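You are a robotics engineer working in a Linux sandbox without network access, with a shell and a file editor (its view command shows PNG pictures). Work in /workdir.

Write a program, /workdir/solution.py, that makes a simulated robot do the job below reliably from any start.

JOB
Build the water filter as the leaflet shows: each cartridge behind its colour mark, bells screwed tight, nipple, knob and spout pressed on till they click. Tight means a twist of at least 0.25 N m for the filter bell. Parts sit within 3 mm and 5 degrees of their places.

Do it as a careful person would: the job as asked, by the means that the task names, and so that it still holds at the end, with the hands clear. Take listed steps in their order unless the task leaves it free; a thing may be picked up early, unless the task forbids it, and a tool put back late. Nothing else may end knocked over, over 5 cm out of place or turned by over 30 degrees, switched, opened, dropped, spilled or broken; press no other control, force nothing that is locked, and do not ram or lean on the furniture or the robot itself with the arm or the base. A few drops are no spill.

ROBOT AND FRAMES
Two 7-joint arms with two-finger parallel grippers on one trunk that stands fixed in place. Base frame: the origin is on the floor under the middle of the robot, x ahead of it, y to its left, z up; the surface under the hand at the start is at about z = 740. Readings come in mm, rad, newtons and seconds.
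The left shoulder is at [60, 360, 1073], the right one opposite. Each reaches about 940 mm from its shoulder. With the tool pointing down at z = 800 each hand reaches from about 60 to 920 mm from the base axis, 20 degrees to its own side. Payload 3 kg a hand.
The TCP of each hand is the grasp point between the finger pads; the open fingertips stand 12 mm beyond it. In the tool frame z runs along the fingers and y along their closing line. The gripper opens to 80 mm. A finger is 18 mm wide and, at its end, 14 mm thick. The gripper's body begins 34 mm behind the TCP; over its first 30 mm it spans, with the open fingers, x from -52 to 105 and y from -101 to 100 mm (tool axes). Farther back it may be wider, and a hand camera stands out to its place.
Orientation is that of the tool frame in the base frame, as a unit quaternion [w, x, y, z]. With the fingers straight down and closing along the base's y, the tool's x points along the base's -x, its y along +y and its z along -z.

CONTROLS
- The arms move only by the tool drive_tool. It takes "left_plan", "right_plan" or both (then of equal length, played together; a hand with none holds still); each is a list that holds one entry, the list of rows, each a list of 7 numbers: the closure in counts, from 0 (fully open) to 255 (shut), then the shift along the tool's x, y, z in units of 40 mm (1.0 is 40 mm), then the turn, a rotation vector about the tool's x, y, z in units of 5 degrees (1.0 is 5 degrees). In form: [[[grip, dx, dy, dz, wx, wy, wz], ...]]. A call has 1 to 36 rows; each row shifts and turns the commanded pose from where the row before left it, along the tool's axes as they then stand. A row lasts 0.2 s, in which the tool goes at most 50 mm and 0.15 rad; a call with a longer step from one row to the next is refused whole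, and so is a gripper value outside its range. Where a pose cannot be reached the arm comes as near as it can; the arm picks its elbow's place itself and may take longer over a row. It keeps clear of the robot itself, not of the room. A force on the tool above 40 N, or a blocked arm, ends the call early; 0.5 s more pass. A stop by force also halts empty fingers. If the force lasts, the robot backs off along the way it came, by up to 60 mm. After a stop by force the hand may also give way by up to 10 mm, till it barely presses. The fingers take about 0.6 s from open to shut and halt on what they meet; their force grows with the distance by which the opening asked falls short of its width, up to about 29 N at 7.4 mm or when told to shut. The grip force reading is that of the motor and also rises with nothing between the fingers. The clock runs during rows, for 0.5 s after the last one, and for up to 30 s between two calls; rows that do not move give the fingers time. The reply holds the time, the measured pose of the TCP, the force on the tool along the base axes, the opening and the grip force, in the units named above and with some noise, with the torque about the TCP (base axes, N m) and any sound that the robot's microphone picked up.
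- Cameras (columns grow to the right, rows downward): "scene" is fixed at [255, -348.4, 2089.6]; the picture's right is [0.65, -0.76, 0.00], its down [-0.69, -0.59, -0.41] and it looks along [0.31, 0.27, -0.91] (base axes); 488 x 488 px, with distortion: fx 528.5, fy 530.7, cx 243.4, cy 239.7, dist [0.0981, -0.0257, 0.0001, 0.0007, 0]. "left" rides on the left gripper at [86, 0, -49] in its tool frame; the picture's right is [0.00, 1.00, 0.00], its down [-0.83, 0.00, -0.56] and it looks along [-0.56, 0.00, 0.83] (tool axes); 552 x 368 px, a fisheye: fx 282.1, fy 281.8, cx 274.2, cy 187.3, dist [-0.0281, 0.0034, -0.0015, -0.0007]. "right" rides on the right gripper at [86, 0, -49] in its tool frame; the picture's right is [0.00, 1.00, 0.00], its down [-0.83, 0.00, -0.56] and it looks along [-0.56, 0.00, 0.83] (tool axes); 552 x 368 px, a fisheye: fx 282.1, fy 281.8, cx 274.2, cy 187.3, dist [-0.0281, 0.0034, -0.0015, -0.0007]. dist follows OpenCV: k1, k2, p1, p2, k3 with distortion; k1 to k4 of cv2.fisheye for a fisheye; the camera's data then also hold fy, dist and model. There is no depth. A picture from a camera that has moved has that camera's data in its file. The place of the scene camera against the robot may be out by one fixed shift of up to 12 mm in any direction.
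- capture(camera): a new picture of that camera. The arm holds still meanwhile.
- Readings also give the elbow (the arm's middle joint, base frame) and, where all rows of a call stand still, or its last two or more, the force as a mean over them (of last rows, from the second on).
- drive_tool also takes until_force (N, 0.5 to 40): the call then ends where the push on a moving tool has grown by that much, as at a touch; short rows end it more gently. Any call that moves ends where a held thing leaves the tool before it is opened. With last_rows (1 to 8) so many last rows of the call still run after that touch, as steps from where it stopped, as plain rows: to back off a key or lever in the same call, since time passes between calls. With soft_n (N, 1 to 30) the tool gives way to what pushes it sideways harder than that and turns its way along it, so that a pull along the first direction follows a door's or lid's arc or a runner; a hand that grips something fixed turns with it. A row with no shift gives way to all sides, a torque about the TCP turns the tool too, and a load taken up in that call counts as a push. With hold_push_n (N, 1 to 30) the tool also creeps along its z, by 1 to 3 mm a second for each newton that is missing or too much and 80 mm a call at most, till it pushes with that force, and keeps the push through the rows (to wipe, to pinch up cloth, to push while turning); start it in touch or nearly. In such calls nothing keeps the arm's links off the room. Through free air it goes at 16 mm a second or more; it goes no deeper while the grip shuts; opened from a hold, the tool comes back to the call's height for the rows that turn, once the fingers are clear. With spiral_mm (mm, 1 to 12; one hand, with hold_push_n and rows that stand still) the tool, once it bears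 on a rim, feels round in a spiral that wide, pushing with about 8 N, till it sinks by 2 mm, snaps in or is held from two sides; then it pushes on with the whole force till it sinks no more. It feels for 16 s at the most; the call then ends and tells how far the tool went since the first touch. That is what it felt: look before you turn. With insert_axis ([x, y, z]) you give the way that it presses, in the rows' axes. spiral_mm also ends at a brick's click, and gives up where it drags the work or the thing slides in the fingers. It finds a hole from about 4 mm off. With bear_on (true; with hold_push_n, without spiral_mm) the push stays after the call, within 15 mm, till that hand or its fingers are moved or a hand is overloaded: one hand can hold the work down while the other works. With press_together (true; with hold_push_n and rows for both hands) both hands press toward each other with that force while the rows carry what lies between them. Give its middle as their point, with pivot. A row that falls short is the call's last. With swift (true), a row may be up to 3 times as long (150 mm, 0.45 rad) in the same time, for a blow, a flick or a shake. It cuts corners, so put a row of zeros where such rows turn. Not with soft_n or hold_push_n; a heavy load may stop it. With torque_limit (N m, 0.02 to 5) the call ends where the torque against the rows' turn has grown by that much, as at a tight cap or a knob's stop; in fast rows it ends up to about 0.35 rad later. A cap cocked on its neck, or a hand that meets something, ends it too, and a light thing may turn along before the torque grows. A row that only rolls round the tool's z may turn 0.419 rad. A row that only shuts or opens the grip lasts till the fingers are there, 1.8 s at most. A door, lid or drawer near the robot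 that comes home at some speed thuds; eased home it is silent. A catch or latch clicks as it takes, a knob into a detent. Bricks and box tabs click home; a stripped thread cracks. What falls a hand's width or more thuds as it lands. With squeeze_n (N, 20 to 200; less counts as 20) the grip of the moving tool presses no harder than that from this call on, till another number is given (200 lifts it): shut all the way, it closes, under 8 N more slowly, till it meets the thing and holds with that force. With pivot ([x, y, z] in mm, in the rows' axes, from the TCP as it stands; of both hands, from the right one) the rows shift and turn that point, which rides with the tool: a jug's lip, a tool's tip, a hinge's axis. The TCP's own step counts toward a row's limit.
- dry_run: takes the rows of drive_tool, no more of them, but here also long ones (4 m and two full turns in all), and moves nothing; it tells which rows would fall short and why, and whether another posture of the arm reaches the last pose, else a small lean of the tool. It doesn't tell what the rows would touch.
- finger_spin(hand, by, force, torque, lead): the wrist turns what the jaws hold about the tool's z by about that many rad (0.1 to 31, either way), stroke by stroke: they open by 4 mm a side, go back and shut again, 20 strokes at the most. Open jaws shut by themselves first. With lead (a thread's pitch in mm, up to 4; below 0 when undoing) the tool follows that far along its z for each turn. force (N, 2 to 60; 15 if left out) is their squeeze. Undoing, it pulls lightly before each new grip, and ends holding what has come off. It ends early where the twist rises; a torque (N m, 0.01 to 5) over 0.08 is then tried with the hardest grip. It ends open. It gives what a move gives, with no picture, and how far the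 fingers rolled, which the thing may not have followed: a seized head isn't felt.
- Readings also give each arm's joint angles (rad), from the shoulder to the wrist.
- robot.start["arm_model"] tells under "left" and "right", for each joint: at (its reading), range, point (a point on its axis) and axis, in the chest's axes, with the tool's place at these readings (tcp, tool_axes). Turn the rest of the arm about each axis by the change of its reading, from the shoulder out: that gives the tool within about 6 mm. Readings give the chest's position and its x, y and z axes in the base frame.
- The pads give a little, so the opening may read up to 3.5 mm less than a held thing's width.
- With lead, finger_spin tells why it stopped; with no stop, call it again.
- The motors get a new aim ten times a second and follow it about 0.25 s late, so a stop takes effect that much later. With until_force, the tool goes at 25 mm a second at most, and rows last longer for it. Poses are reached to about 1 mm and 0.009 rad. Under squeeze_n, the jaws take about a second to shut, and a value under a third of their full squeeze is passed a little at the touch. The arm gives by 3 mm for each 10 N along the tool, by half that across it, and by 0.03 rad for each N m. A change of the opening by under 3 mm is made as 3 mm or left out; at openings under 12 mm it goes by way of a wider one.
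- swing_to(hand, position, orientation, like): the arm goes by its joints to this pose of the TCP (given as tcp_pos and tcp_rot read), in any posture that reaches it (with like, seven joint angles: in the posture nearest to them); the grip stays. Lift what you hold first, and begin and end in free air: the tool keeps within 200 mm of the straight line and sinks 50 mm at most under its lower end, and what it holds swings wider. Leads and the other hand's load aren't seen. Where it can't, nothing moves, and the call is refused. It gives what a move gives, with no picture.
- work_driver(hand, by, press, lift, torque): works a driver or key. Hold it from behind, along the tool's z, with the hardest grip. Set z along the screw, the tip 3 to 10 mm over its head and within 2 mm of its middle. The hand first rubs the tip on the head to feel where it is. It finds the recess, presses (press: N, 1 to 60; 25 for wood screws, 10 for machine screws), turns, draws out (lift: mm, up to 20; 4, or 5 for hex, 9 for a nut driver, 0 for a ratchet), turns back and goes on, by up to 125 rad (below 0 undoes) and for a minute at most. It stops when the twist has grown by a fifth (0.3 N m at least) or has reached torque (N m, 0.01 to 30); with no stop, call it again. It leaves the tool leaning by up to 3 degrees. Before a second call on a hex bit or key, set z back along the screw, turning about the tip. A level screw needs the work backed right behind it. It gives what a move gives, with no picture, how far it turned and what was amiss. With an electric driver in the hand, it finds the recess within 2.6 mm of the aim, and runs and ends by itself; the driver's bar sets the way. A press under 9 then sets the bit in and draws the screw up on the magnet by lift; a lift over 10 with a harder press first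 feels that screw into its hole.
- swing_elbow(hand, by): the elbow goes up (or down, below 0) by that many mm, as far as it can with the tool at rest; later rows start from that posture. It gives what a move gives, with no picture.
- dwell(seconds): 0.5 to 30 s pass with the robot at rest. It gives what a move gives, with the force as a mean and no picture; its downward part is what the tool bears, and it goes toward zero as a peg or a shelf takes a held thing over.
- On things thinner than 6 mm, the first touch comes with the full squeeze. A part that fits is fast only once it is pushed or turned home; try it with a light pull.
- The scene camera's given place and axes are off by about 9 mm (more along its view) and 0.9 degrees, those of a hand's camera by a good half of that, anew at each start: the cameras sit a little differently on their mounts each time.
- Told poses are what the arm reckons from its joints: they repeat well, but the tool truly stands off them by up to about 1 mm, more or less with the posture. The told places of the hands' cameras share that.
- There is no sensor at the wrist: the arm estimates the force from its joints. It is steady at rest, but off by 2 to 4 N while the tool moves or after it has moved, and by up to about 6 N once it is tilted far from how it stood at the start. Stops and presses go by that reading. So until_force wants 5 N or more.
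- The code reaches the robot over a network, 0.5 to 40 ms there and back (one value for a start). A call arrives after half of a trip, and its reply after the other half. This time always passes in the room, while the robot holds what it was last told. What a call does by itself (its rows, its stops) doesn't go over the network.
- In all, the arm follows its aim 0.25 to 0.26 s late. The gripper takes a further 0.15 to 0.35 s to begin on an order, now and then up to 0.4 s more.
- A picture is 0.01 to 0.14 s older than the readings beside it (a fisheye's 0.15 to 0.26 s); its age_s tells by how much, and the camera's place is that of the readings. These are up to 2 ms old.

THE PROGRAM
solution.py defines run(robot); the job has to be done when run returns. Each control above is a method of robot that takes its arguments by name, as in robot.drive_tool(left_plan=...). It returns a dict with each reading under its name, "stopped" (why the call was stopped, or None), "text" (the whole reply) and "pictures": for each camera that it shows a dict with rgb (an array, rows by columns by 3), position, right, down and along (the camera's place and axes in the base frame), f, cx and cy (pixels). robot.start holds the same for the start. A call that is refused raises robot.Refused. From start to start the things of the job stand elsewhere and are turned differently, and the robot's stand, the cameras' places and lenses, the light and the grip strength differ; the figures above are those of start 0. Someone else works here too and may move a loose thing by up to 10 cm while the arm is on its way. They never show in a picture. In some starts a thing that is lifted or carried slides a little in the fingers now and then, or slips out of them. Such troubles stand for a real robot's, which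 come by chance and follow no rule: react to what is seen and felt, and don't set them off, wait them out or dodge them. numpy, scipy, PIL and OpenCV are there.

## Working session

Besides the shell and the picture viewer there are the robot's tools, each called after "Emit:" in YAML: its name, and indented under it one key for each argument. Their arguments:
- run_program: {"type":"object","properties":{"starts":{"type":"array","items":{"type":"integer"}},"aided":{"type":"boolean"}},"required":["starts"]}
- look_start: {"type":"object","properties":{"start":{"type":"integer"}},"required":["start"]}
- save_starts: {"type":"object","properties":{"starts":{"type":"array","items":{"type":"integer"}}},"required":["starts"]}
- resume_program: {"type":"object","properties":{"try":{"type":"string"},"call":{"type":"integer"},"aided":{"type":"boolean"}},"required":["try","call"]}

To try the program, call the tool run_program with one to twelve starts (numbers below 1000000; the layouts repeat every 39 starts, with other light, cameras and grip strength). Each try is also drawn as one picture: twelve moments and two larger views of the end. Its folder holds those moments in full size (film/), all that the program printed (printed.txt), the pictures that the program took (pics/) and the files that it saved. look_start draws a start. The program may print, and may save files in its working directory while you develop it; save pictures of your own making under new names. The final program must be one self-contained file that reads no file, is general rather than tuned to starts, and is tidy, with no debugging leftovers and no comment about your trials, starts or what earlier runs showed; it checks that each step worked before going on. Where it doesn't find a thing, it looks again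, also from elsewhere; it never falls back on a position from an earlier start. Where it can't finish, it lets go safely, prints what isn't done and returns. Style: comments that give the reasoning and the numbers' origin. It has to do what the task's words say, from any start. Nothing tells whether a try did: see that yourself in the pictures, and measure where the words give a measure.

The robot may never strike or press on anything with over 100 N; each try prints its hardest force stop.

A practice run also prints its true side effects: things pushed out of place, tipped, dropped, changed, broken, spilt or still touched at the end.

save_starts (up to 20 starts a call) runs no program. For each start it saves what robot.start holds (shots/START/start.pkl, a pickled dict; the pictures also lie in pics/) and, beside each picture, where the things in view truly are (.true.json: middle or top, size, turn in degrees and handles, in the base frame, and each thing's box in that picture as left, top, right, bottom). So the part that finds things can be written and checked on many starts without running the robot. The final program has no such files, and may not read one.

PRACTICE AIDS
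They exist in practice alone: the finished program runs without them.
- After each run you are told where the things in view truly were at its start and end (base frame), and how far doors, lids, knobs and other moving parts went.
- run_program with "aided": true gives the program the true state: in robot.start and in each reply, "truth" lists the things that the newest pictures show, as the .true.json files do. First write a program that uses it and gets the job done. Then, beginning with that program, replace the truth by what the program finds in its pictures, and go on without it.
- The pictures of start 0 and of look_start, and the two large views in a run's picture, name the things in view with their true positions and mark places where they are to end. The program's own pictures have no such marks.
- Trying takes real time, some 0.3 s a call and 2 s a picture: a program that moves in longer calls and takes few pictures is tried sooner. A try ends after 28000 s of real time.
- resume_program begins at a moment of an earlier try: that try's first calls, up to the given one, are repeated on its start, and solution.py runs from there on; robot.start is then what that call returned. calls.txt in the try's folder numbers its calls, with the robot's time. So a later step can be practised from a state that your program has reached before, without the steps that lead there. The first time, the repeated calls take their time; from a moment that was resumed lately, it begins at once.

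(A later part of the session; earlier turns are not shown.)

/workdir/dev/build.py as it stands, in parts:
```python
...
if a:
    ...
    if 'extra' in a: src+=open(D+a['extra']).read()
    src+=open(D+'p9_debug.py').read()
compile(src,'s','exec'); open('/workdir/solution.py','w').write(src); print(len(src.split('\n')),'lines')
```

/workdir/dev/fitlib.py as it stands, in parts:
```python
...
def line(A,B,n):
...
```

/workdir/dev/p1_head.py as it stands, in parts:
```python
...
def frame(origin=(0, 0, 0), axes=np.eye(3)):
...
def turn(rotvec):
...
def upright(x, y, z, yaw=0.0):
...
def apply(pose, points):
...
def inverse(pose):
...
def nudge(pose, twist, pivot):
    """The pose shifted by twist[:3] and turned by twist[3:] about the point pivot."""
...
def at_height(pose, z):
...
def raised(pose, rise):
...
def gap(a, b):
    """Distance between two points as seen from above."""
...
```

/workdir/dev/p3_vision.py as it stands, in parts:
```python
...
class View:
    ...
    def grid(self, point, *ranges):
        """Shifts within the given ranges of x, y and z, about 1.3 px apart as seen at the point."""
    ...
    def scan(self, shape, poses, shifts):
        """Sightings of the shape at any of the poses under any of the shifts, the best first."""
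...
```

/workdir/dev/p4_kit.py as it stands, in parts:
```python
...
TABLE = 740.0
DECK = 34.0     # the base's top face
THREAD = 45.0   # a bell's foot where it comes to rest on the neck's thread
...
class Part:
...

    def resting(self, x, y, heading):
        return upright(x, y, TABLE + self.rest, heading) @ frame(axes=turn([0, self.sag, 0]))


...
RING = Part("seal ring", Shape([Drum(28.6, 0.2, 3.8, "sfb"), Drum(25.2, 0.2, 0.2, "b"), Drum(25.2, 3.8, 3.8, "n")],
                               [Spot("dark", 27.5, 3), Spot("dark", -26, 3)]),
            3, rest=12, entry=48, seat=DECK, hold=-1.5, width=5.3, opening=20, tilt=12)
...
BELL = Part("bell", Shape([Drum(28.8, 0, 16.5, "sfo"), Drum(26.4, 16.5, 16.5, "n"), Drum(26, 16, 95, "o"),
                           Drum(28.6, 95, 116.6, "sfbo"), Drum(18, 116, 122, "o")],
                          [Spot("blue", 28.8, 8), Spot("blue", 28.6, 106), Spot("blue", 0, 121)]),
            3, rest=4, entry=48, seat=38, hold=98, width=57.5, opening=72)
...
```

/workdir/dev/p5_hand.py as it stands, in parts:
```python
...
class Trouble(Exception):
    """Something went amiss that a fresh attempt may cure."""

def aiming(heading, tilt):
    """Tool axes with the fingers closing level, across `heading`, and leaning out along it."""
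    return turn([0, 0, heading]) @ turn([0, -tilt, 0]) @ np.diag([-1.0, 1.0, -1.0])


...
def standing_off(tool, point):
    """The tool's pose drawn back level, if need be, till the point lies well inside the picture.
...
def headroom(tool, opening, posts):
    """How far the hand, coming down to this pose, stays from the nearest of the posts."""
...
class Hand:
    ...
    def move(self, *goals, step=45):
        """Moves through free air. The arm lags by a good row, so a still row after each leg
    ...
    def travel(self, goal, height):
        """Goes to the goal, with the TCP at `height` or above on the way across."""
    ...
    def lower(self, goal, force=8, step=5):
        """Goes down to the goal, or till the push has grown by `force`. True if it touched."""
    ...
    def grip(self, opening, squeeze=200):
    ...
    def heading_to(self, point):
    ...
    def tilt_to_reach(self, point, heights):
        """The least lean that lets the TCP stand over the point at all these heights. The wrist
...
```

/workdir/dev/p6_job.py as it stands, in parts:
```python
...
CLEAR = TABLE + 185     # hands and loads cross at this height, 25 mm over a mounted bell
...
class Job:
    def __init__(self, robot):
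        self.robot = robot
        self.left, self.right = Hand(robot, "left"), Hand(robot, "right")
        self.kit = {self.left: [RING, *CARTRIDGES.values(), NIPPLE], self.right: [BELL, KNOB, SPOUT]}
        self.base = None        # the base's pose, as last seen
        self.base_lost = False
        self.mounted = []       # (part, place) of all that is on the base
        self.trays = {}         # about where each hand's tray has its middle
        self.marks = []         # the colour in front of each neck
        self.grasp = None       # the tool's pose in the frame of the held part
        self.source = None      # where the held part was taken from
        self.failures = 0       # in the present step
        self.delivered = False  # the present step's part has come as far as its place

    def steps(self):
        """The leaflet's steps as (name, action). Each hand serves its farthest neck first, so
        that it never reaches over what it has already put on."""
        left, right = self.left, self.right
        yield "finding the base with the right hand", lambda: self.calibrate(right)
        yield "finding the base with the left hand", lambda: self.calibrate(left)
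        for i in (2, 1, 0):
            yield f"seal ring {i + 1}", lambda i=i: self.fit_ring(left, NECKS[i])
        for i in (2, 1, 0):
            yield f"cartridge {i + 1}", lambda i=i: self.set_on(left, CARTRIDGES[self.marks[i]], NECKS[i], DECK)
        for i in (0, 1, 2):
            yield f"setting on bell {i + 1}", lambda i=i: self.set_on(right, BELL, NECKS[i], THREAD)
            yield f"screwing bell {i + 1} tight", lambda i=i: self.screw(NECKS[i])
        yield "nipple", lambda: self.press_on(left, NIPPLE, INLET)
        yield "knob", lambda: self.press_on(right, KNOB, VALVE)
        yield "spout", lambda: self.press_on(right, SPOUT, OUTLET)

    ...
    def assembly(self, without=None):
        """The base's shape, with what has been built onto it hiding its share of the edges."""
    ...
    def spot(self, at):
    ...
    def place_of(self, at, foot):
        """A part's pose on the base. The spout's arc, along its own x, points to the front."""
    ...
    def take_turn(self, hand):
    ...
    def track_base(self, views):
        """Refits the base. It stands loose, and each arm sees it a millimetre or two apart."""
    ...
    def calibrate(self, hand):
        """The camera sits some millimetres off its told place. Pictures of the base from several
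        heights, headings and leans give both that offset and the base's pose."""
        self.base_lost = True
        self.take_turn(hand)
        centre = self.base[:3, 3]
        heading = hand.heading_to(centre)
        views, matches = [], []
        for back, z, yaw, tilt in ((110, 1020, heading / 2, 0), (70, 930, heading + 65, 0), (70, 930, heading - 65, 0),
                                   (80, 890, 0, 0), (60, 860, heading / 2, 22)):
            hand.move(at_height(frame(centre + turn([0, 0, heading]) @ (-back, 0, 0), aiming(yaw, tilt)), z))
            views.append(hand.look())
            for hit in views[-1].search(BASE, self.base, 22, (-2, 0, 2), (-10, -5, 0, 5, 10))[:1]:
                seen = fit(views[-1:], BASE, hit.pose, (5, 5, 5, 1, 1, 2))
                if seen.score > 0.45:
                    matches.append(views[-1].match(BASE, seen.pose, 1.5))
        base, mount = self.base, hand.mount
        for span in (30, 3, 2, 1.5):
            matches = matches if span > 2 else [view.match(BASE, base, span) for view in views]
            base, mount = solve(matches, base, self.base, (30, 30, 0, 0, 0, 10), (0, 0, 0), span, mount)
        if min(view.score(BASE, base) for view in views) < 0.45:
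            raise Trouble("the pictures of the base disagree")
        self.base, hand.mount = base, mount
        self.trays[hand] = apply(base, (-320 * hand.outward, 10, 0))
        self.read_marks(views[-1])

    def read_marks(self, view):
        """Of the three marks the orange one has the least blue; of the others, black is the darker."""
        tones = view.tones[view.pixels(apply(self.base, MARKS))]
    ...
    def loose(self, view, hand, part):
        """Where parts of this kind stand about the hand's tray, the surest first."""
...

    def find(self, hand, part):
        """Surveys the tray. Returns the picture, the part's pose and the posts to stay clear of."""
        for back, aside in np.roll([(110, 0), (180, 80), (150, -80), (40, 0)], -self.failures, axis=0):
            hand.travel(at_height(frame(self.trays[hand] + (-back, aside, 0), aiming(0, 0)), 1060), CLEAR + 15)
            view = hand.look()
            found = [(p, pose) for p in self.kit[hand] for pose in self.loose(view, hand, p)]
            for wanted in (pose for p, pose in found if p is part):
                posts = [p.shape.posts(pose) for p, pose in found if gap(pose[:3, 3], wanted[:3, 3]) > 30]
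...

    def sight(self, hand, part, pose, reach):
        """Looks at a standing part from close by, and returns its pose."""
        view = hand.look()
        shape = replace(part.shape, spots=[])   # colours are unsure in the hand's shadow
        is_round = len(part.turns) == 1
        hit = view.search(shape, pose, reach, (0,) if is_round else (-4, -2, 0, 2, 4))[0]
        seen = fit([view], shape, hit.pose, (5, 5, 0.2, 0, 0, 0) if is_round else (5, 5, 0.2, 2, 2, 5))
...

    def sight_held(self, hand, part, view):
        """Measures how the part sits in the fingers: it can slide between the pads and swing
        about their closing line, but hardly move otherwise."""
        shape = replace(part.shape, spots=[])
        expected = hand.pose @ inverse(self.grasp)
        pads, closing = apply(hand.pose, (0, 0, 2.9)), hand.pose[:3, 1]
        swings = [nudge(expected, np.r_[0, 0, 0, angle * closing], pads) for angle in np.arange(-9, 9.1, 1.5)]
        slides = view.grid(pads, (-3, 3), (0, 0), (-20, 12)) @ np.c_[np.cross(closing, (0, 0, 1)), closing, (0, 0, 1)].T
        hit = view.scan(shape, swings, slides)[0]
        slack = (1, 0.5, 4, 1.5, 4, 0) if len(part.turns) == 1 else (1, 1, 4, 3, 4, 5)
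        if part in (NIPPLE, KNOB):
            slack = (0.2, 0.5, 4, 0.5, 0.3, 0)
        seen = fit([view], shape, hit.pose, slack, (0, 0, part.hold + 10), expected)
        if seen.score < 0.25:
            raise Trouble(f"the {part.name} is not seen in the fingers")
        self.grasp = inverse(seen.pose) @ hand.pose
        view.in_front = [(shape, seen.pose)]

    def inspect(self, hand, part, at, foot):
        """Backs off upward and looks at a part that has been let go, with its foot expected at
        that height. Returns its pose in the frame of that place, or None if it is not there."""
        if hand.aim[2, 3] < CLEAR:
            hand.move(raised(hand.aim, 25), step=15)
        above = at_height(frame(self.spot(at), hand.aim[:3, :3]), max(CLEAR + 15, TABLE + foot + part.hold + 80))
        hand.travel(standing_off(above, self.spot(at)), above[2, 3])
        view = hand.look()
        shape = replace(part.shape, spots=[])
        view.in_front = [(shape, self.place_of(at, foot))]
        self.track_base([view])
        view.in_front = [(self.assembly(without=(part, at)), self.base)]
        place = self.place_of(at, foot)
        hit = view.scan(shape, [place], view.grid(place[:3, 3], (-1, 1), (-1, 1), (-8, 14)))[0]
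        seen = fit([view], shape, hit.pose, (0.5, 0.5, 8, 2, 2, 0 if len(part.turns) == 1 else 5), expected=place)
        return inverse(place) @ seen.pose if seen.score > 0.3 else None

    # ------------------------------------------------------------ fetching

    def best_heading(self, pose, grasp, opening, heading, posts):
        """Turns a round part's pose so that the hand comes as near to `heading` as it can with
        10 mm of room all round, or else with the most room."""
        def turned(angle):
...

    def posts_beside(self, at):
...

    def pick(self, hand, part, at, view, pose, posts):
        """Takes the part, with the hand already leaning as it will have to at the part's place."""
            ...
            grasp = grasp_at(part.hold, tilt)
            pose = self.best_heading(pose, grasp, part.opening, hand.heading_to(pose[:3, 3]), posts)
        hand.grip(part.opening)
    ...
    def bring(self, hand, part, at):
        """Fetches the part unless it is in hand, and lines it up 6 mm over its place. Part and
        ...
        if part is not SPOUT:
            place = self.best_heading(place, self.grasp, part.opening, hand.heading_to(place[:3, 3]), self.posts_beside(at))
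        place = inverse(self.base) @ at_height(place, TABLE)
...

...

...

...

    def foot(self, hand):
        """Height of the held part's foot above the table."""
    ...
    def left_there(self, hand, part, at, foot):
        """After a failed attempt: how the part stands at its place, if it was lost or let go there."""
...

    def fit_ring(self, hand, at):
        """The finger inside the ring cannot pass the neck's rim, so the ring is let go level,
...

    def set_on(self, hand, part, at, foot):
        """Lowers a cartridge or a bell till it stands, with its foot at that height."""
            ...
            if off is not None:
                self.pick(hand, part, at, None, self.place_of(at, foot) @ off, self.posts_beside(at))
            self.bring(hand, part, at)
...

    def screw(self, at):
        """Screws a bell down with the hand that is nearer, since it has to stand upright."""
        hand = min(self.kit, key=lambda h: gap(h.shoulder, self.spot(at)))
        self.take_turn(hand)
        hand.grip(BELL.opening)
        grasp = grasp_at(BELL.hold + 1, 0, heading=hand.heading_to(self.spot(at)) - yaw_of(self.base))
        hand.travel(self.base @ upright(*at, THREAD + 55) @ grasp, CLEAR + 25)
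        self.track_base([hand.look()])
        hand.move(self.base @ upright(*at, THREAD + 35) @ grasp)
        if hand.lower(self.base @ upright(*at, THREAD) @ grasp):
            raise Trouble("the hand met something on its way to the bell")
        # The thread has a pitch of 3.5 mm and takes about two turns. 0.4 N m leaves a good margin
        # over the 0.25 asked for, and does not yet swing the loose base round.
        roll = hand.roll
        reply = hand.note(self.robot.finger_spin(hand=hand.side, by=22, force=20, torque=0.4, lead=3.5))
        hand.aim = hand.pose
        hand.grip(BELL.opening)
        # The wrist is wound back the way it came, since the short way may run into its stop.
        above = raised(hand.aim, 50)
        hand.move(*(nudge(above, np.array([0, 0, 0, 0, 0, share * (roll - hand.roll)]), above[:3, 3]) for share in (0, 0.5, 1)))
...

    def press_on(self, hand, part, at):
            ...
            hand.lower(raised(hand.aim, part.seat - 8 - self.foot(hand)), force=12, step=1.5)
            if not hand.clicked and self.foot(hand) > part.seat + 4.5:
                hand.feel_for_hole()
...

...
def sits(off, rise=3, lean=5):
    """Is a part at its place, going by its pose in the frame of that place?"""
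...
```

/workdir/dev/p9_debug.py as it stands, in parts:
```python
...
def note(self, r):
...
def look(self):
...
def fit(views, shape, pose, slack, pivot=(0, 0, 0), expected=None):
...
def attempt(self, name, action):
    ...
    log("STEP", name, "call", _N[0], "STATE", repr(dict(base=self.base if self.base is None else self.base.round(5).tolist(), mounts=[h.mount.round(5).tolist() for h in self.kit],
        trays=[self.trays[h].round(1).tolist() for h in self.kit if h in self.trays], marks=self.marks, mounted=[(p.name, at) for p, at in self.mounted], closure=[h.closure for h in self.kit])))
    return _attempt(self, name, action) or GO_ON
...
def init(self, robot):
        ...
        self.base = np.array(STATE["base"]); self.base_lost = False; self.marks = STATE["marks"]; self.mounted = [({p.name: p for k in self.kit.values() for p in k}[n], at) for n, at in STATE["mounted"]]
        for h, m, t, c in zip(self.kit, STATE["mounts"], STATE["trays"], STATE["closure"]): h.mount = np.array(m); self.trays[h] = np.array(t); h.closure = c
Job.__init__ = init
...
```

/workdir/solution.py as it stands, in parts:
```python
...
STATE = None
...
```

```bash
cd /workdir/dev && python3 - <<'E'
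s=open('p6_job.py').read()
def rep(a,b,cnt=1):
    global s
    assert s.count(a)>=1,a
    s=s.replace(a,b)
def between(a,b,new):
    global s
    i=s.index(a); j=s.index(b,i); s=s[:i]+new+s[j:]
rep('''        self.marks = []         #''','''        self.stock = {}         # (part, pose) of what was last seen in each hand's tray
        self.marks = []         #''')
rep('''        self.read_marks(views[-1])
''','''        self.read_marks(views[-1])
        if hand is self.right:
            self.survey(hand, 0)    # the left hand will work beside this tray before anything is taken from it
''')
between('    def find(self','    def sight(self','''    def survey(self, hand, viewpoint):
        back, aside = [(110, 0), (180, 80), (150, -80), (40, 0)][viewpoint % 4]
        hand.travel(at_height(frame(self.trays[hand] + (-back, aside, 0), aiming(0, 0)), 1060), CLEAR + 15)
        view = hand.look()
        self.stock[hand] = [(part, pose) for part in self.kit[hand] for pose in self.loose(view, hand, part)]
        return view

    def find(self, hand, part):
        """Looks for the part from one viewpoint after another. Returns the picture and its pose."""
        for viewpoint in range(self.failures, self.failures + 4):
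            view = self.survey(hand, viewpoint)
            for i, (kind, pose) in enumerate(self.stock[hand]):
                if kind is part:
                    del self.stock[hand][i]
                    return view, pose
        raise Trouble(f"no {part.name} is in view")

''')
between('    def sight_held','    # ------------------------------------------------------------ fetching','''    def sight_held(self, hand, part, view):
        """Measures how the part sits in the fingers. One picture tells distances poorly, so it is
        taken to sit much as it was gripped, unless it fits clearly better after a slide between
        the pads or a swing about their closing line. A ring always shifts as it is pinched."""
        shape = replace(part.shape, spots=[])
        expected = hand.pose @ inverse(self.grasp)
        pads, closing, pivot = apply(hand.pose, (0, 0, 2.9)), hand.pose[:3, 1], (0, 0, part.hold + 10)
        spin = 0 if part.is_round else 4
        start = view.scan(shape, [expected], view.grid(pads, (0, 0), (0, 0), (-3, 3)))[0].pose
        seen = fit([view], shape, start, (0.2, 0.5, 2, 0.3, 0.2, spin / 2), pivot, expected)
        swings = [nudge(expected, np.r_[0, 0, drop, angle * closing + (0, 0, yaw)], pads)
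                  for drop in (-16, -8, 0, 8) for angle in np.arange(-12, 12.1, 1.5) for yaw in range(-spin, spin + 1, 2)]
        slides = view.grid(pads, (-3, 3), (0, 0), (-4, 4)) @ np.c_[np.cross(closing, (0, 0, 1)), closing, (0, 0, 1)].T
        moved = fit([view], shape, view.scan(shape, swings, slides)[0].pose, (1, 0.5, 6, 1.5, 4, spin), pivot, expected)
        if moved.score > seen.score + (0 if part is RING else 0.15):
            seen = moved
        if seen.score < 0.25:
            raise Trouble(f"the {part.name} is not seen in the fingers")
        self.grasp = inverse(seen.pose) @ hand.pose
        view.in_front = [(shape, seen.pose)]

    def look_over(self, hand, at, axes, height, in_front=()):
        """Goes to look at a place on the base from above, and refits the base in that picture."""
        if hand.aim[2, 3] < CLEAR:
            hand.move(raised(hand.aim, 25), step=15)    # gently, off what was just let go
        hand.travel(standing_off(at_height(frame(self.spot(at), axes), height), self.spot(at)), height)
        view = hand.look()
        view.in_front = in_front
        self.track_base([view])
        return view

    def inspect(self, hand, part, at, foot):
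        """Looks at a part that has been let go, with its foot expected at that height. Returns
        its pose in the frame of that place, or None if it is not there."""
        shape = replace(part.shape, spots=[])
        height = max(CLEAR + 15, TABLE + foot + part.hold + 80)
        view = self.look_over(hand, at, hand.aim[:3, :3], height, [(shape, self.place_of(at, foot))])
        view.in_front = [(self.assembly(without=(part, at)), self.base)]
        place = self.place_of(at, foot)
        hit = view.scan(shape, [place], view.grid(place[:3, 3], (-1, 1), (-1, 1), (-8, 14)))[0]
        seen = fit([view], shape, hit.pose, (0.5, 0.5, 8, 2, 2, 0 if part.is_round else 5), expected=place)
        return inverse(place) @ seen.pose if seen.score > 0.3 else None

''')
rep('''        is_round = len(part.turns) == 1
''','')
rep('if is_round else','if part.is_round else')
between('    def best_heading','    def pick','''    def posts_round(self, point):
        """What stands on the base and in the trays, apart from what stands at this point."""
        posts = np.vstack([self.assembly().posts(self.base),
                           *(part.shape.posts(pose) for stock in self.stock.values() for part, pose in stock)])
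        return posts[np.linalg.norm(posts[:, :2] - point[:2], axis=1) > 8]

    def best_heading(self, hand, part, pose, grasp):
        """Turns a round part's pose so that the hand points as nearly away from its shoulder as
        it can with 10 mm of room all round, or else so that it has the most room."""
        posts, heading = self.posts_round(pose[:3, 3]), hand.heading_to(pose[:3, 3])

        def merit(angle):
            return min(headroom(upright(*pose[:3, 3], heading + angle) @ grasp, part.opening, posts), 10) - 0.03 * abs(angle)
        return upright(*pose[:3, 3], heading + max(range(-60, 61, 5), key=merit))

    def nearer(self, at):
        """The hand that can stand upright over this place."""
        return min(self.kit, key=lambda hand: gap(hand.shoulder, self.spot(at)))

''')
rep('def pick(self, hand, part, at, view, pose, posts)','def pick(self, hand, part, at, view, pose)')
rep('self.best_heading(pose, grasp, part.opening, hand.heading_to(pose[:3, 3]), posts)','self.best_heading(hand, part, pose, grasp)')
rep('self.best_heading(place, self.grasp, part.opening, hand.heading_to(place[:3, 3]), self.posts_beside(at))','self.best_heading(hand, part, place, self.grasp)')
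rep(' @ off, self.posts_beside(at))',' @ off)')
between('    def fit_ring','    def set_on','''    def drop_ring(self, hand, at):
        """The finger inside the ring cannot pass the neck's rim, so the ring is let go level,
        with the fingertips just over the rim, and drops round the neck."""
        if self.left_there(hand, RING, at, DECK) is None:
            self.bring(hand, RING, at)
            hand.lower(raised(hand.aim, RING.entry + 4 - self.foot(hand)), force=6, step=2)
            hand.grip(12.5)     # any wider and the inner finger would push on the spigot
        self.seat_ring(self.nearer(at), at)
        self.mounted.append((RING, at))

    def seat_ring(self, hand, at):
        """A dropped ring may wedge askew. The fingertips, astride the neck, push it down; it gives
        only if one of them is near its high side, so the hand turns by 60 degrees between pushes.
        They come within 2 mm of their goal on a ring that lies flat, and stay 9 above it otherwise."""
        self.take_turn(hand)
        heading = hand.heading_to(self.spot(at))
        tilt = hand.tilt_to_reach(self.spot(at), (TABLE + DECK + 15, CLEAR + 15))
        self.look_over(hand, at, aiming(heading, tilt), CLEAR + 15)
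        hand.grip(51)
        for roll in (90, 30, -30):
            goal = frame(self.spot(at) + (0, 0, 14), aiming(heading, tilt, roll))
            if headroom(goal, 51, self.posts_round(self.spot(at))) > 3:
                hand.move(at_height(goal, max(hand.aim[2, 3], goal[2, 3] + 100)))
                hand.move(raised(goal, 26))
                hand.lower(goal, force=10, step=2)
                flat = hand.pose[2, 3] < goal[2, 3] + 5.5
                hand.move(raised(hand.aim, 100))
                if flat:
                    hand.move(frame(hand.aim[:3, 3], aiming(heading, tilt)))
                    if sits(self.inspect(hand, RING, at, DECK), 4, 8):
                        return
        raise Trouble("the ring does not lie flat round the neck")

''')
rep('self.fit_ring(left','self.drop_ring(left')
between('    def screw','        hand.grip(BELL.opening)\n        # The wrist','''    def screw(self, at):
        """Screws a bell down. The thread has a pitch of 3.5 mm and takes about two turns. 0.4 N m
        leaves a good margin over the 0.25 asked for, and does not yet swing the loose base round."""
        hand = self.nearer(at)
        self.take_turn(hand)
        axes = aiming(hand.heading_to(self.spot(at)), 0)
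        self.look_over(hand, at, axes, CLEAR + 40)
        hand.grip(BELL.opening)
        goal = at_height(frame(self.spot(at), axes), TABLE + THREAD + BELL.hold + 13)
        hand.move(raised(goal, 35))
        if hand.lower(goal):
            raise Trouble("the hand met something on its way to the bell")
        roll = hand.roll
        for _ in range(2):      # a call gives up after a minute, which is just about enough
            reply = hand.note(self.robot.finger_spin(hand=hand.side, by=22, force=20, torque=0.4, lead=3.5))
            if reply["stopped"]:
                break
        hand.aim = hand.pose
''')
rep('self.foot(hand) > part.seat + 4.5','self.foot(hand) > (part.entry + part.seat) / 2')
open('p6_job.py','w').write(s)
s=open('p5_hand.py').read()
rep('''def aiming(heading, tilt):
    """Tool axes with the fingers closing level, across `heading`, and leaning out along it."""
    return turn([0, 0, heading]) @ turn([0, -tilt, 0]) @ np.diag([-1.0, 1.0, -1.0])''','''def aiming(heading, tilt, roll=0.0):
    """Tool axes with the fingers leaning out along `heading`; unrolled, they close level across it."""
    return turn([0, 0, heading]) @ turn([0, -tilt, 0]) @ turn([0, 0, roll]) @ np.diag([-1.0, 1.0, -1.0])''')
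open('p5_hand.py','w').write(s)
s=open('p4_kit.py').read()
rep('''    def resting(''','''    @property
    def is_round(self):
        return len(self.turns) == 1

    def resting(''')
open('p4_kit.py','w').write(s)
s=open('p9_debug.py').read()
rep('marks=self.marks,','marks=self.marks, stock=[[(p.name, q.round(3).tolist()) for p, q in self.stock.get(h, [])] for h in self.kit],')
rep('''        for h, m, t, c in zip''','''        for h, st in zip(self.kit, STATE["stock"]): self.stock[h] = [({p.name: p for p in self.kit[h]}[n], np.array(q)) for n, q in st]
        for h, m, t, c in zip''')
open('p9_debug.py','w').write(s)
E
grep -n '"stopped"' /workdir/runs/021_start4/calls.txt | head -2; python3 build.py debug attempts=3 "stop=cartridge"
```

```text
1092 lines
```

Emit:
run_program:
  starts: [3,8,9,13]
  aided: true

```text
start 3: the program ran to its end; ended at 201 s after 121 calls; force stops 0; side effects: none; picture: runs/022_start3/film.png
truly, at the start (base frame, mm): filter base middle [660.0, -20.0, 769.0], turned -90.0 degrees; seal ring middle [612.0, 390.0, 754.0], turned -102.0 degrees; sediment cartridge middle [778.0, 265.0, 792.0], turned -102.0 degrees; seal ring middle [594.0, 304.0, 754.0], turned -102.0 degrees; carbon cartridge middle [760.0, 179.0, 792.0], turned -102.0 degrees; seal ring middle [576.0, 218.0, 754.0], turned -102.0 degrees; ceramic cartridge middle [796.0, 351.0, 792.0], turned -102.0 degrees; filter bell middle [762.0, -267.0, 804.0], turned -93.0 degrees; filter bell middle [758.0, -355.0, 804.0], turned -93.0 degrees; filter bell middle [753.0, -443.0, 804.0], turned -93.0 degrees; hose nipple middle [675.0, 216.0, 770.0], turned -102.0 degrees; swan spout middle [600.0, -399.0, 817.0], turned -3.0 degrees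; tap knob middle [586.0, -276.0, 755.0], turned -93.0 degrees; baking tray middle [673.0, -351.0, 749.0], turned -93.0 degrees; aluminium tray middle [690.0, 284.0, 749.0], turned -102.0 degrees
truly, at the end (base frame, mm): filter base middle [660.0, -19.0, 769.0], turned -90.0 degrees; seal ring middle [684.0, -105.0, 776.0], turned -136.0 degrees; sediment cartridge middle [778.0, 265.0, 792.0], turned -102.0 degrees; seal ring middle [684.0, 67.0, 776.0], turned -131.0 degrees; carbon cartridge middle [760.0, 179.0, 792.0], turned -102.0 degrees; seal ring middle [684.0, -19.0, 776.0], turned -120.0 degrees; ceramic cartridge middle [796.0, 351.0, 792.0], turned -102.0 degrees; filter bell middle [762.0, -267.0, 804.0], turned -93.0 degrees; filter bell middle [758.0, -355.0, 804.0], turned -93.0 degrees; filter bell middle [753.0, -443.0, 804.0], turned -93.0 degrees; hose nipple middle [675.0, 216.0, 770.0], turned -102.0 degrees; swan spout middle [600.0, -399.0, 817.0], turned -3.0 degrees; tap knob middle [586.0, -276.0, 755.0], turned -93.0 degrees; aluminium tray middle [690.0, 284.0, 749.0], turned -102.0 degrees; filter leaflet middle [956.0, -34.0, 873.0], turned -90.0 degrees; baking tray middle [673.0, -351.0, 749.0], turned -93.0 degrees
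end 200 s, 121 calls

start 8: the program ran to its end; ended at 185 s after 116 calls; force stops 0; side effects: none; picture: runs/022_start8/film.png
truly, at the start (base frame, mm): filter base middle [682.0, 72.0, 769.0], turned -86.0 degrees; seal ring middle [662.0, 491.0, 754.0], turned -102.0 degrees; sediment cartridge middle [828.0, 365.0, 792.0], turned -102.0 degrees; seal ring middle [644.0, 404.0, 754.0], turned -102.0 degrees; carbon cartridge middle [810.0, 279.0, 792.0], turned -102.0 degrees; seal ring middle [626.0, 318.0, 754.0], turned -102.0 degrees; ceramic cartridge middle [846.0, 451.0, 792.0], turned -102.0 degrees; filter bell middle [810.0, -139.0, 804.0], turned -89.0 degrees; filter bell middle [811.0, -227.0, 804.0], turned -89.0 degrees; filter bell middle [813.0, -315.0, 804.0], turned -89.0 degrees; hose nipple middle [725.0, 316.0, 770.0], turned -102.0 degrees; swan spout middle [657.0, -281.0, 817.0], turned 1.0 degrees; tap knob middle [635.0, -160.0, 755.0], turned -89.0 degrees; baking tray middle [726.0, -228.0, 749.0], turned -89.0 degrees
truly, at the end (base frame, mm): filter base middle [683.0, 73.0, 769.0], turned -86.0 degrees; seal ring middle [707.0, 75.0, 776.0], turned -125.0 degrees; sediment cartridge middle [828.0, 365.0, 792.0], turned -102.0 degrees; seal ring middle [713.0, -11.0, 776.0], turned -127.0 degrees; carbon cartridge middle [810.0, 279.0, 792.0], turned -102.0 degrees; seal ring middle [700.0, 161.0, 776.0], turned -111.0 degrees; ceramic cartridge middle [846.0, 451.0, 792.0], turned -102.0 degrees; filter bell middle [810.0, -139.0, 804.0], turned -89.0 degrees; filter bell middle [811.0, -227.0, 804.0], turned -89.0 degrees; filter bell middle [813.0, -315.0, 804.0], turned -89.0 degrees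; hose nipple middle [725.0, 316.0, 770.0], turned -102.0 degrees; swan spout middle [657.0, -281.0, 817.0], turned 1.0 degrees; tap knob middle [635.0, -160.0, 755.0], turned -89.0 degrees; aluminium tray middle [740.0, 384.0, 749.0], turned -102.0 degrees; filter leaflet middle [1006.0, 66.0, 873.0], turned -90.0 degrees; baking tray middle [726.0, -228.0, 749.0], turned -89.0 degrees
end 185 s, 116 calls

start 9: the program ran to its end; ended at 224 s after 133 calls; force stops 0; side effects: none; picture: runs/022_start9/film.png
truly, at the start (base frame, mm): filter base middle [710.0, -70.0, 769.0], turned -90.0 degrees; seal ring middle [662.0, 341.0, 754.0], turned -102.0 degrees; sediment cartridge middle [828.0, 215.0, 792.0], turned -102.0 degrees; seal ring middle [644.0, 254.0, 754.0], turned -102.0 degrees; carbon cartridge middle [810.0, 129.0, 792.0], turned -102.0 degrees; seal ring middle [626.0, 168.0, 754.0], turned -102.0 degrees; ceramic cartridge middle [846.0, 301.0, 792.0], turned -102.0 degrees; filter bell middle [821.0, -284.0, 804.0], turned -92.0 degrees; filter bell middle [818.0, -372.0, 804.0], turned -92.0 degrees; filter bell middle [814.0, -460.0, 804.0], turned -92.0 degrees; hose nipple middle [725.0, 166.0, 770.0], turned -102.0 degrees; swan spout middle [660.0, -417.0, 817.0], turned -3.0 degrees; tap knob middle [646.0, -294.0, 755.0], turned -92.0 degrees; baking tray middle [733.0, -368.0, 749.0], turned -92.0 degrees; aluminium tray middle [740.0, 234.0, 749.0], turned -102.0 degrees
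truly, at the end (base frame, mm): filter base middle [711.0, -69.0, 769.0], turned -90.0 degrees; seal ring middle [734.0, -68.0, 776.0], turned -126.0 degrees; sediment cartridge middle [828.0, 215.0, 792.0], turned -102.0 degrees; seal ring middle [734.0, 17.0, 776.0], turned -129.0 degrees; carbon cartridge middle [810.0, 129.0, 792.0], turned -102.0 degrees; seal ring middle [734.0, -155.0, 776.0], turned -123.0 degrees; ceramic cartridge middle [846.0, 301.0, 792.0], turned -102.0 degrees; filter bell middle [821.0, -284.0, 804.0], turned -92.0 degrees; filter bell middle [818.0, -372.0, 804.0], turned -92.0 degrees; filter bell middle [814.0, -460.0, 804.0], turned -92.0 degrees; hose nipple middle [725.0, 166.0, 770.0], turned -102.0 degrees; swan spout middle [660.0, -417.0, 817.0], turned -3.0 degrees; tap knob middle [646.0, -294.0, 755.0], turned -92.0 degrees; aluminium tray middle [740.0, 234.0, 749.0], turned -102.0 degrees; filter leaflet middle [1006.0, -84.0, 873.0], turned -90.0 degrees; baking tray middle [733.0, -368.0, 749.0], turned -92.0 degrees
end 224 s, 133 calls

start 13: the program ran to its end; ended at 189 s after 116 calls; force stops 0; side effects: none; picture: runs/022_start13/film.png
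truly, at the start (base frame, mm): filter base middle [761.0, 17.0, 769.0], turned -89.0 degrees; seal ring middle [673.0, 449.0, 754.0], turned -93.0 degrees; sediment cartridge middle [856.0, 350.0, 792.0], turned -93.0 degrees; seal ring middle [668.0, 361.0, 754.0], turned -93.0 degrees; carbon cartridge middle [851.0, 262.0, 792.0], turned -93.0 degrees; seal ring middle [663.0, 273.0, 754.0], turned -93.0 degrees; ceramic cartridge middle [861.0, 438.0, 792.0], turned -93.0 degrees; filter bell middle [843.0, -207.0, 804.0], turned -84.0 degrees; filter bell middle [852.0, -295.0, 804.0], turned -84.0 degrees; filter bell middle [861.0, -382.0, 804.0], turned -84.0 degrees; hose nipple middle [762.0, 286.0, 770.0], turned -93.0 degrees; swan spout middle [703.0, -362.0, 817.0], turned 6.0 degrees; tap knob middle [671.0, -243.0, 755.0], turned -84.0 degrees; aluminium tray middle [766.0, 356.0, 749.0], turned -93.0 degrees; baking tray middle [768.0, -304.0, 749.0], turned -84.0 degrees
truly, at the end (base frame, mm): filter base middle [762.0, 18.0, 769.0], turned -89.0 degrees; seal ring middle [787.0, -67.0, 776.0], turned -126.0 degrees; sediment cartridge middle [856.0, 350.0, 792.0], turned -93.0 degrees; seal ring middle [786.0, 18.0, 776.0], turned -123.0 degrees; carbon cartridge middle [851.0, 262.0, 792.0], turned -93.0 degrees; seal ring middle [784.0, 104.0, 776.0], turned -101.0 degrees; ceramic cartridge middle [861.0, 438.0, 792.0], turned -93.0 degrees; filter bell middle [843.0, -207.0, 804.0], turned -84.0 degrees; filter bell middle [852.0, -295.0, 804.0], turned -84.0 degrees; filter bell middle [861.0, -382.0, 804.0], turned -84.0 degrees; hose nipple middle [762.0, 286.0, 770.0], turned -93.0 degrees; swan spout middle [703.0, -362.0,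 817.0], turned 6.0 degrees; tap knob middle [671.0, -243.0, 755.0], turned -84.0 degrees; filter leaflet middle [1056.0, 16.0, 873.0], turned -90.0 degrees; aluminium tray middle [766.0, 355.0, 749.0], turned -93.0 degrees; baking tray middle [768.0, -304.0, 749.0], turned -84.0 degrees
end 189 s, 116 calls
```

```bash
cd /workdir; ls; ls dev; wc -l dev/p*.py; cat dev/build.py; cat dev/p1_head.py dev/p2_shapes.py
```

```text
dev
pics
runs
shots
solution.py
start0
v
build.py
cal.pkl
crop.py
explore_head.py
f.sh
fitbase.py
fitbase2.py
fitlib.py
fitspout.py
geo.py
lay.py
lg.sh
mont.py
old_p6_v1.txt
p0.pkl
p1_head.py
p2_shapes.py
p3_vision.py
p4_kit.py
p5_hand.py
p6_job.py
p9_debug.py
ps.pkl
rect.py
ringstat.py
rs.py
show.py
t_base.py
t_base2.py
t_col.py
t_f2.py
t_f3.py
t_f4.py
t_find.py
t_held.py
t_held2.py
t_marks.py
t_parts.py
t_prof.py
t_rail.py
t_ring.py
t_sv.py
tools.py
x_off.py
xh.py
   72 dev/p1_head.py
   95 dev/p2_shapes.py
  196 dev/p3_vision.py
   76 dev/p4_kit.py
  144 dev/p5_hand.py
  433 dev/p6_job.py
   69 dev/p9_debug.py
 1085 total
"""build.py [debug] [stop=NAME] [from=RUN:STEP] [extra=FILE]"""
import sys,re,glob
D='/workdir/dev/'; a=dict((x.split('=',1)+[1])[:2] for x in sys.argv[1:])
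src=''.join(open(f).read() for f in sorted(glob.glob(D+'p[1-6]_*.py')))
if a:
    state=skip=None
    if 'from' in a:
        run,step=a['from'].split(':'); skip=[]
        for l in open(glob.glob(f'/workdir/runs/{run}/log.txt')[0]):
            m=re.match(r'\s*[\d.]+ STEP (.*) call (\d+) STATE (.*)',l)
            if m:
                if m[1].startswith(step): state=m[3]; print('resume at call',m[2]); break
                skip.append(m[1])
    if 'skip' in a: skip=(skip or [])+a['skip'].split(',')
    src+=f"\nSTATE = {state}\nSKIP = {skip}\nSTOP = {a.get('stop')!r}\nGO_ON = {'goon' in a}\nATTEMPTS = {a.get('attempts','ATTEMPTS')}\n"
    if 'extra' in a: src+=open(D+a['extra']).read()
    src+=open(D+'p9_debug.py').read()
compile(src,'s','exec'); open('/workdir/solution.py','w').write(src); print(len(src.split('\n')),'lines')
"""Builds the water filter: seal rings, cartridges, bells, then nipple, knob and spout.

Things are found with the hand cameras, by laying the outline of each part's known shape
over the edges in the picture. Lengths are in mm, angles in degrees, poses are 4 x 4 matrices.
"""
import re
from collections import namedtuple
from dataclasses import dataclass, field, replace
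from functools import cached_property

import cv2
import numpy as np
from scipy.spatial.transform import Rotation


# ---------------------------------------------------------------- geometry

def frame(origin=(0, 0, 0), axes=np.eye(3)):
    pose = np.eye(4)
    pose[:3, :3], pose[:3, 3] = axes, origin
    return pose


def turn(rotvec):
    return Rotation.from_rotvec(rotvec, degrees=True).as_matrix()


def upright(x, y, z, yaw=0.0):
    return frame((x, y, z), turn([0, 0, yaw]))


def apply(pose, points):
    return np.asarray(points, float) @ pose[:3, :3].T + pose[:3, 3]


def inverse(pose):
    return frame(-pose[:3, :3].T @ pose[:3, 3], pose[:3, :3].T)


def nudge(pose, twist, pivot):
    """The pose shifted by twist[:3] and turned by twist[3:] about the point pivot."""
    return frame(pivot + twist[:3], turn(twist[3:])) @ frame(-np.asarray(pivot)) @ pose


def rotvec_of(pose):
    return Rotation.from_matrix(pose[:3, :3]).as_rotvec(degrees=True)


def at_height(pose, z):
    return frame((pose[0, 3], pose[1, 3], z), pose[:3, :3])


def raised(pose, rise):
    return frame((0, 0, rise)) @ pose


def lean_of(pose):
    return np.degrees(np.arccos(np.clip(pose[2, 2], -1, 1)))


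def yaw_of(pose):
    return np.degrees(np.arctan2(pose[1, 0], pose[0, 0]))


def unit(v):
    return v / (np.linalg.norm(v, axis=-1, keepdims=True) + 1e-9)


def gap(a, b):
    """Distance between two points as seen from above."""
    return float(np.hypot(a[0] - b[0], a[1] - b[1]))


# ---------------------------------------------------------------- shapes

# An upright cylinder of a part. The letters in `edges` tell which of its edges show well:
# s its two sides, f the near half of its foot, n and b the near and the back half of its top
# rim; with o it is opaque and hides what lies behind it.
Drum = namedtuple("Drum", "r low high edges x y", defaults=(0.0, 0.0))
# A spot of colour at height z, r from the axis (x, y) on the side that faces the camera.
Spot = namedtuple("Spot", "colour r z x y", defaults=(0.0, 0.0))
TUBE_R = 5.0


@dataclass
class Shape:
    """A part about the middle of its foot: drums, straight edges, the middle line of a bent
    tube, and spots of colour that tell it from things of a like outline."""
    drums: list
    spots: list = field(default_factory=list)
    lines: list = field(default_factory=list)
    tube: list = field(default_factory=list)

    def outline(self, eye):
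        """Points on the edges that show from `eye` (own frame), and the edges' directions."""
        spacing = np.linalg.norm(eye) / 90      # about 3 px
        pieces = [segment(a, b, spacing) for a, b in self.lines]
        for d in self.drums:
            facing = np.arctan2(eye[1] - d.y, eye[0] - d.x)
            side = np.arccos(min(1.0, d.r / (gap(eye, (d.x, d.y)) + 1e-9)))
            if "s" in d.edges and side > 0.3:
                for a in (facing - side, facing + side):
                    x, y = d.x + d.r * np.cos(a), d.y + d.r * np.sin(a)
                    pieces.append(segment((x, y, d.low), (x, y, d.high), spacing))
            if "f" in d.edges:
                pieces.append(arc(d, d.low, facing, side, spacing))
            if "n" in d.edges:
                pieces.append(arc(d, d.high, facing, side, spacing))
            if "b" in d.edges and eye[2] > d.high:
                pieces.append(arc(d, d.high, facing + np.pi, np.pi - side, spacing))
        for a, b in zip(self.tube, self.tube[1:]):
            middle, along = segment(a, b, 1.5 * spacing)
            across = np.cross(along, unit(middle - eye))
            clear = np.linalg.norm(across, axis=1) > 0.4    # a tube seen end on has no sides
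            pieces += [((middle + s * TUBE_R * unit(across))[clear], along[clear]) for s in (-1, 1)]
        points, along = (np.vstack(column) for column in zip(*pieces))
        seen = ~self.hides(points, eye, -0.4)    # shrunk, so that it does not hide its own edges
        return points[seen], along[seen]

    def posts(self, pose):
        """The shape as upright posts for the hand to stay clear of: rows of x, y, top, radius."""
        tops = [(d.x, d.y, d.high, d.r) for d in self.drums] + [(x, y, z + TUBE_R, TUBE_R) for x, y, z in self.tube]
        return np.c_[apply(pose, np.array(tops)[:, :3]), np.array(tops)[:, 3]]

    def solid(self, margin, at=(0, 0, 0)):
        """The shape, shifted and grown, as something that hides but has no edges to go by."""
        x, y, z = at
        return Shape([Drum(d.r + margin, d.low + z - margin, d.high + z + margin, "o", d.x + x, d.y + y)
                      for d in self.drums], tube=[np.add(p, at) for p in self.tube])

    def hides(self, points, eye, margin):
        """Which of the points lie behind this shape, grown by `margin` (all in its own frame)."""
        ray = eye - points
        rise = np.where(np.abs(ray[:, 2]) < 1e-6, 1e-6, ray[:, 2])
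        hidden = np.zeros(len(points), bool)
        for d in self.drums:
            if "o" in d.edges:
                ends = (np.array([[d.low - margin], [d.high + margin]]) - points[:, 2]) / rise
                first, last = np.maximum(ends.min(0), 0), np.minimum(ends.max(0), 1)
                to_axis = np.array([d.x, d.y]) - points[:, :2]
                t = (to_axis * ray[:, :2]).sum(1) / ((ray[:, :2] ** 2).sum(1) + 1e-9)
                miss = to_axis - np.clip(t, first, last)[:, None] * ray[:, :2]
                hidden |= (first < last) & (np.linalg.norm(miss, axis=1) < d.r + margin)
        for a, b in zip(self.tube, self.tube[1:]):
            for centre in segment(a, b, 4.0)[0]:
                t = np.clip(((centre - points) * ray).sum(1) / (ray ** 2).sum(1), 0, 1)
                hidden |= np.linalg.norm(points + t[:, None] * ray - centre, axis=1) < TUBE_R + margin
        return hidden


def fractions(length, spacing):
    n = int(np.ceil(length / spacing))
    return (np.arange(n) + 0.5) / max(n, 1)


def segment(a, b, spacing):
    a, b = np.array(a, float), np.array(b, float)
    t = fractions(np.linalg.norm(b - a), spacing)
    return a + t[:, None] * (b - a), np.tile(unit(b - a), (len(t), 1))


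def arc(drum, z, middle, half, spacing):
    a = middle + half * (2 * fractions(2 * half * drum.r, spacing) - 1)
    c, s = np.cos(a), np.sin(a)
    return (np.stack([drum.x + drum.r * c, drum.y + drum.r * s, z + 0 * a], 1),
            np.stack([-s, c, 0 * a], 1))
```

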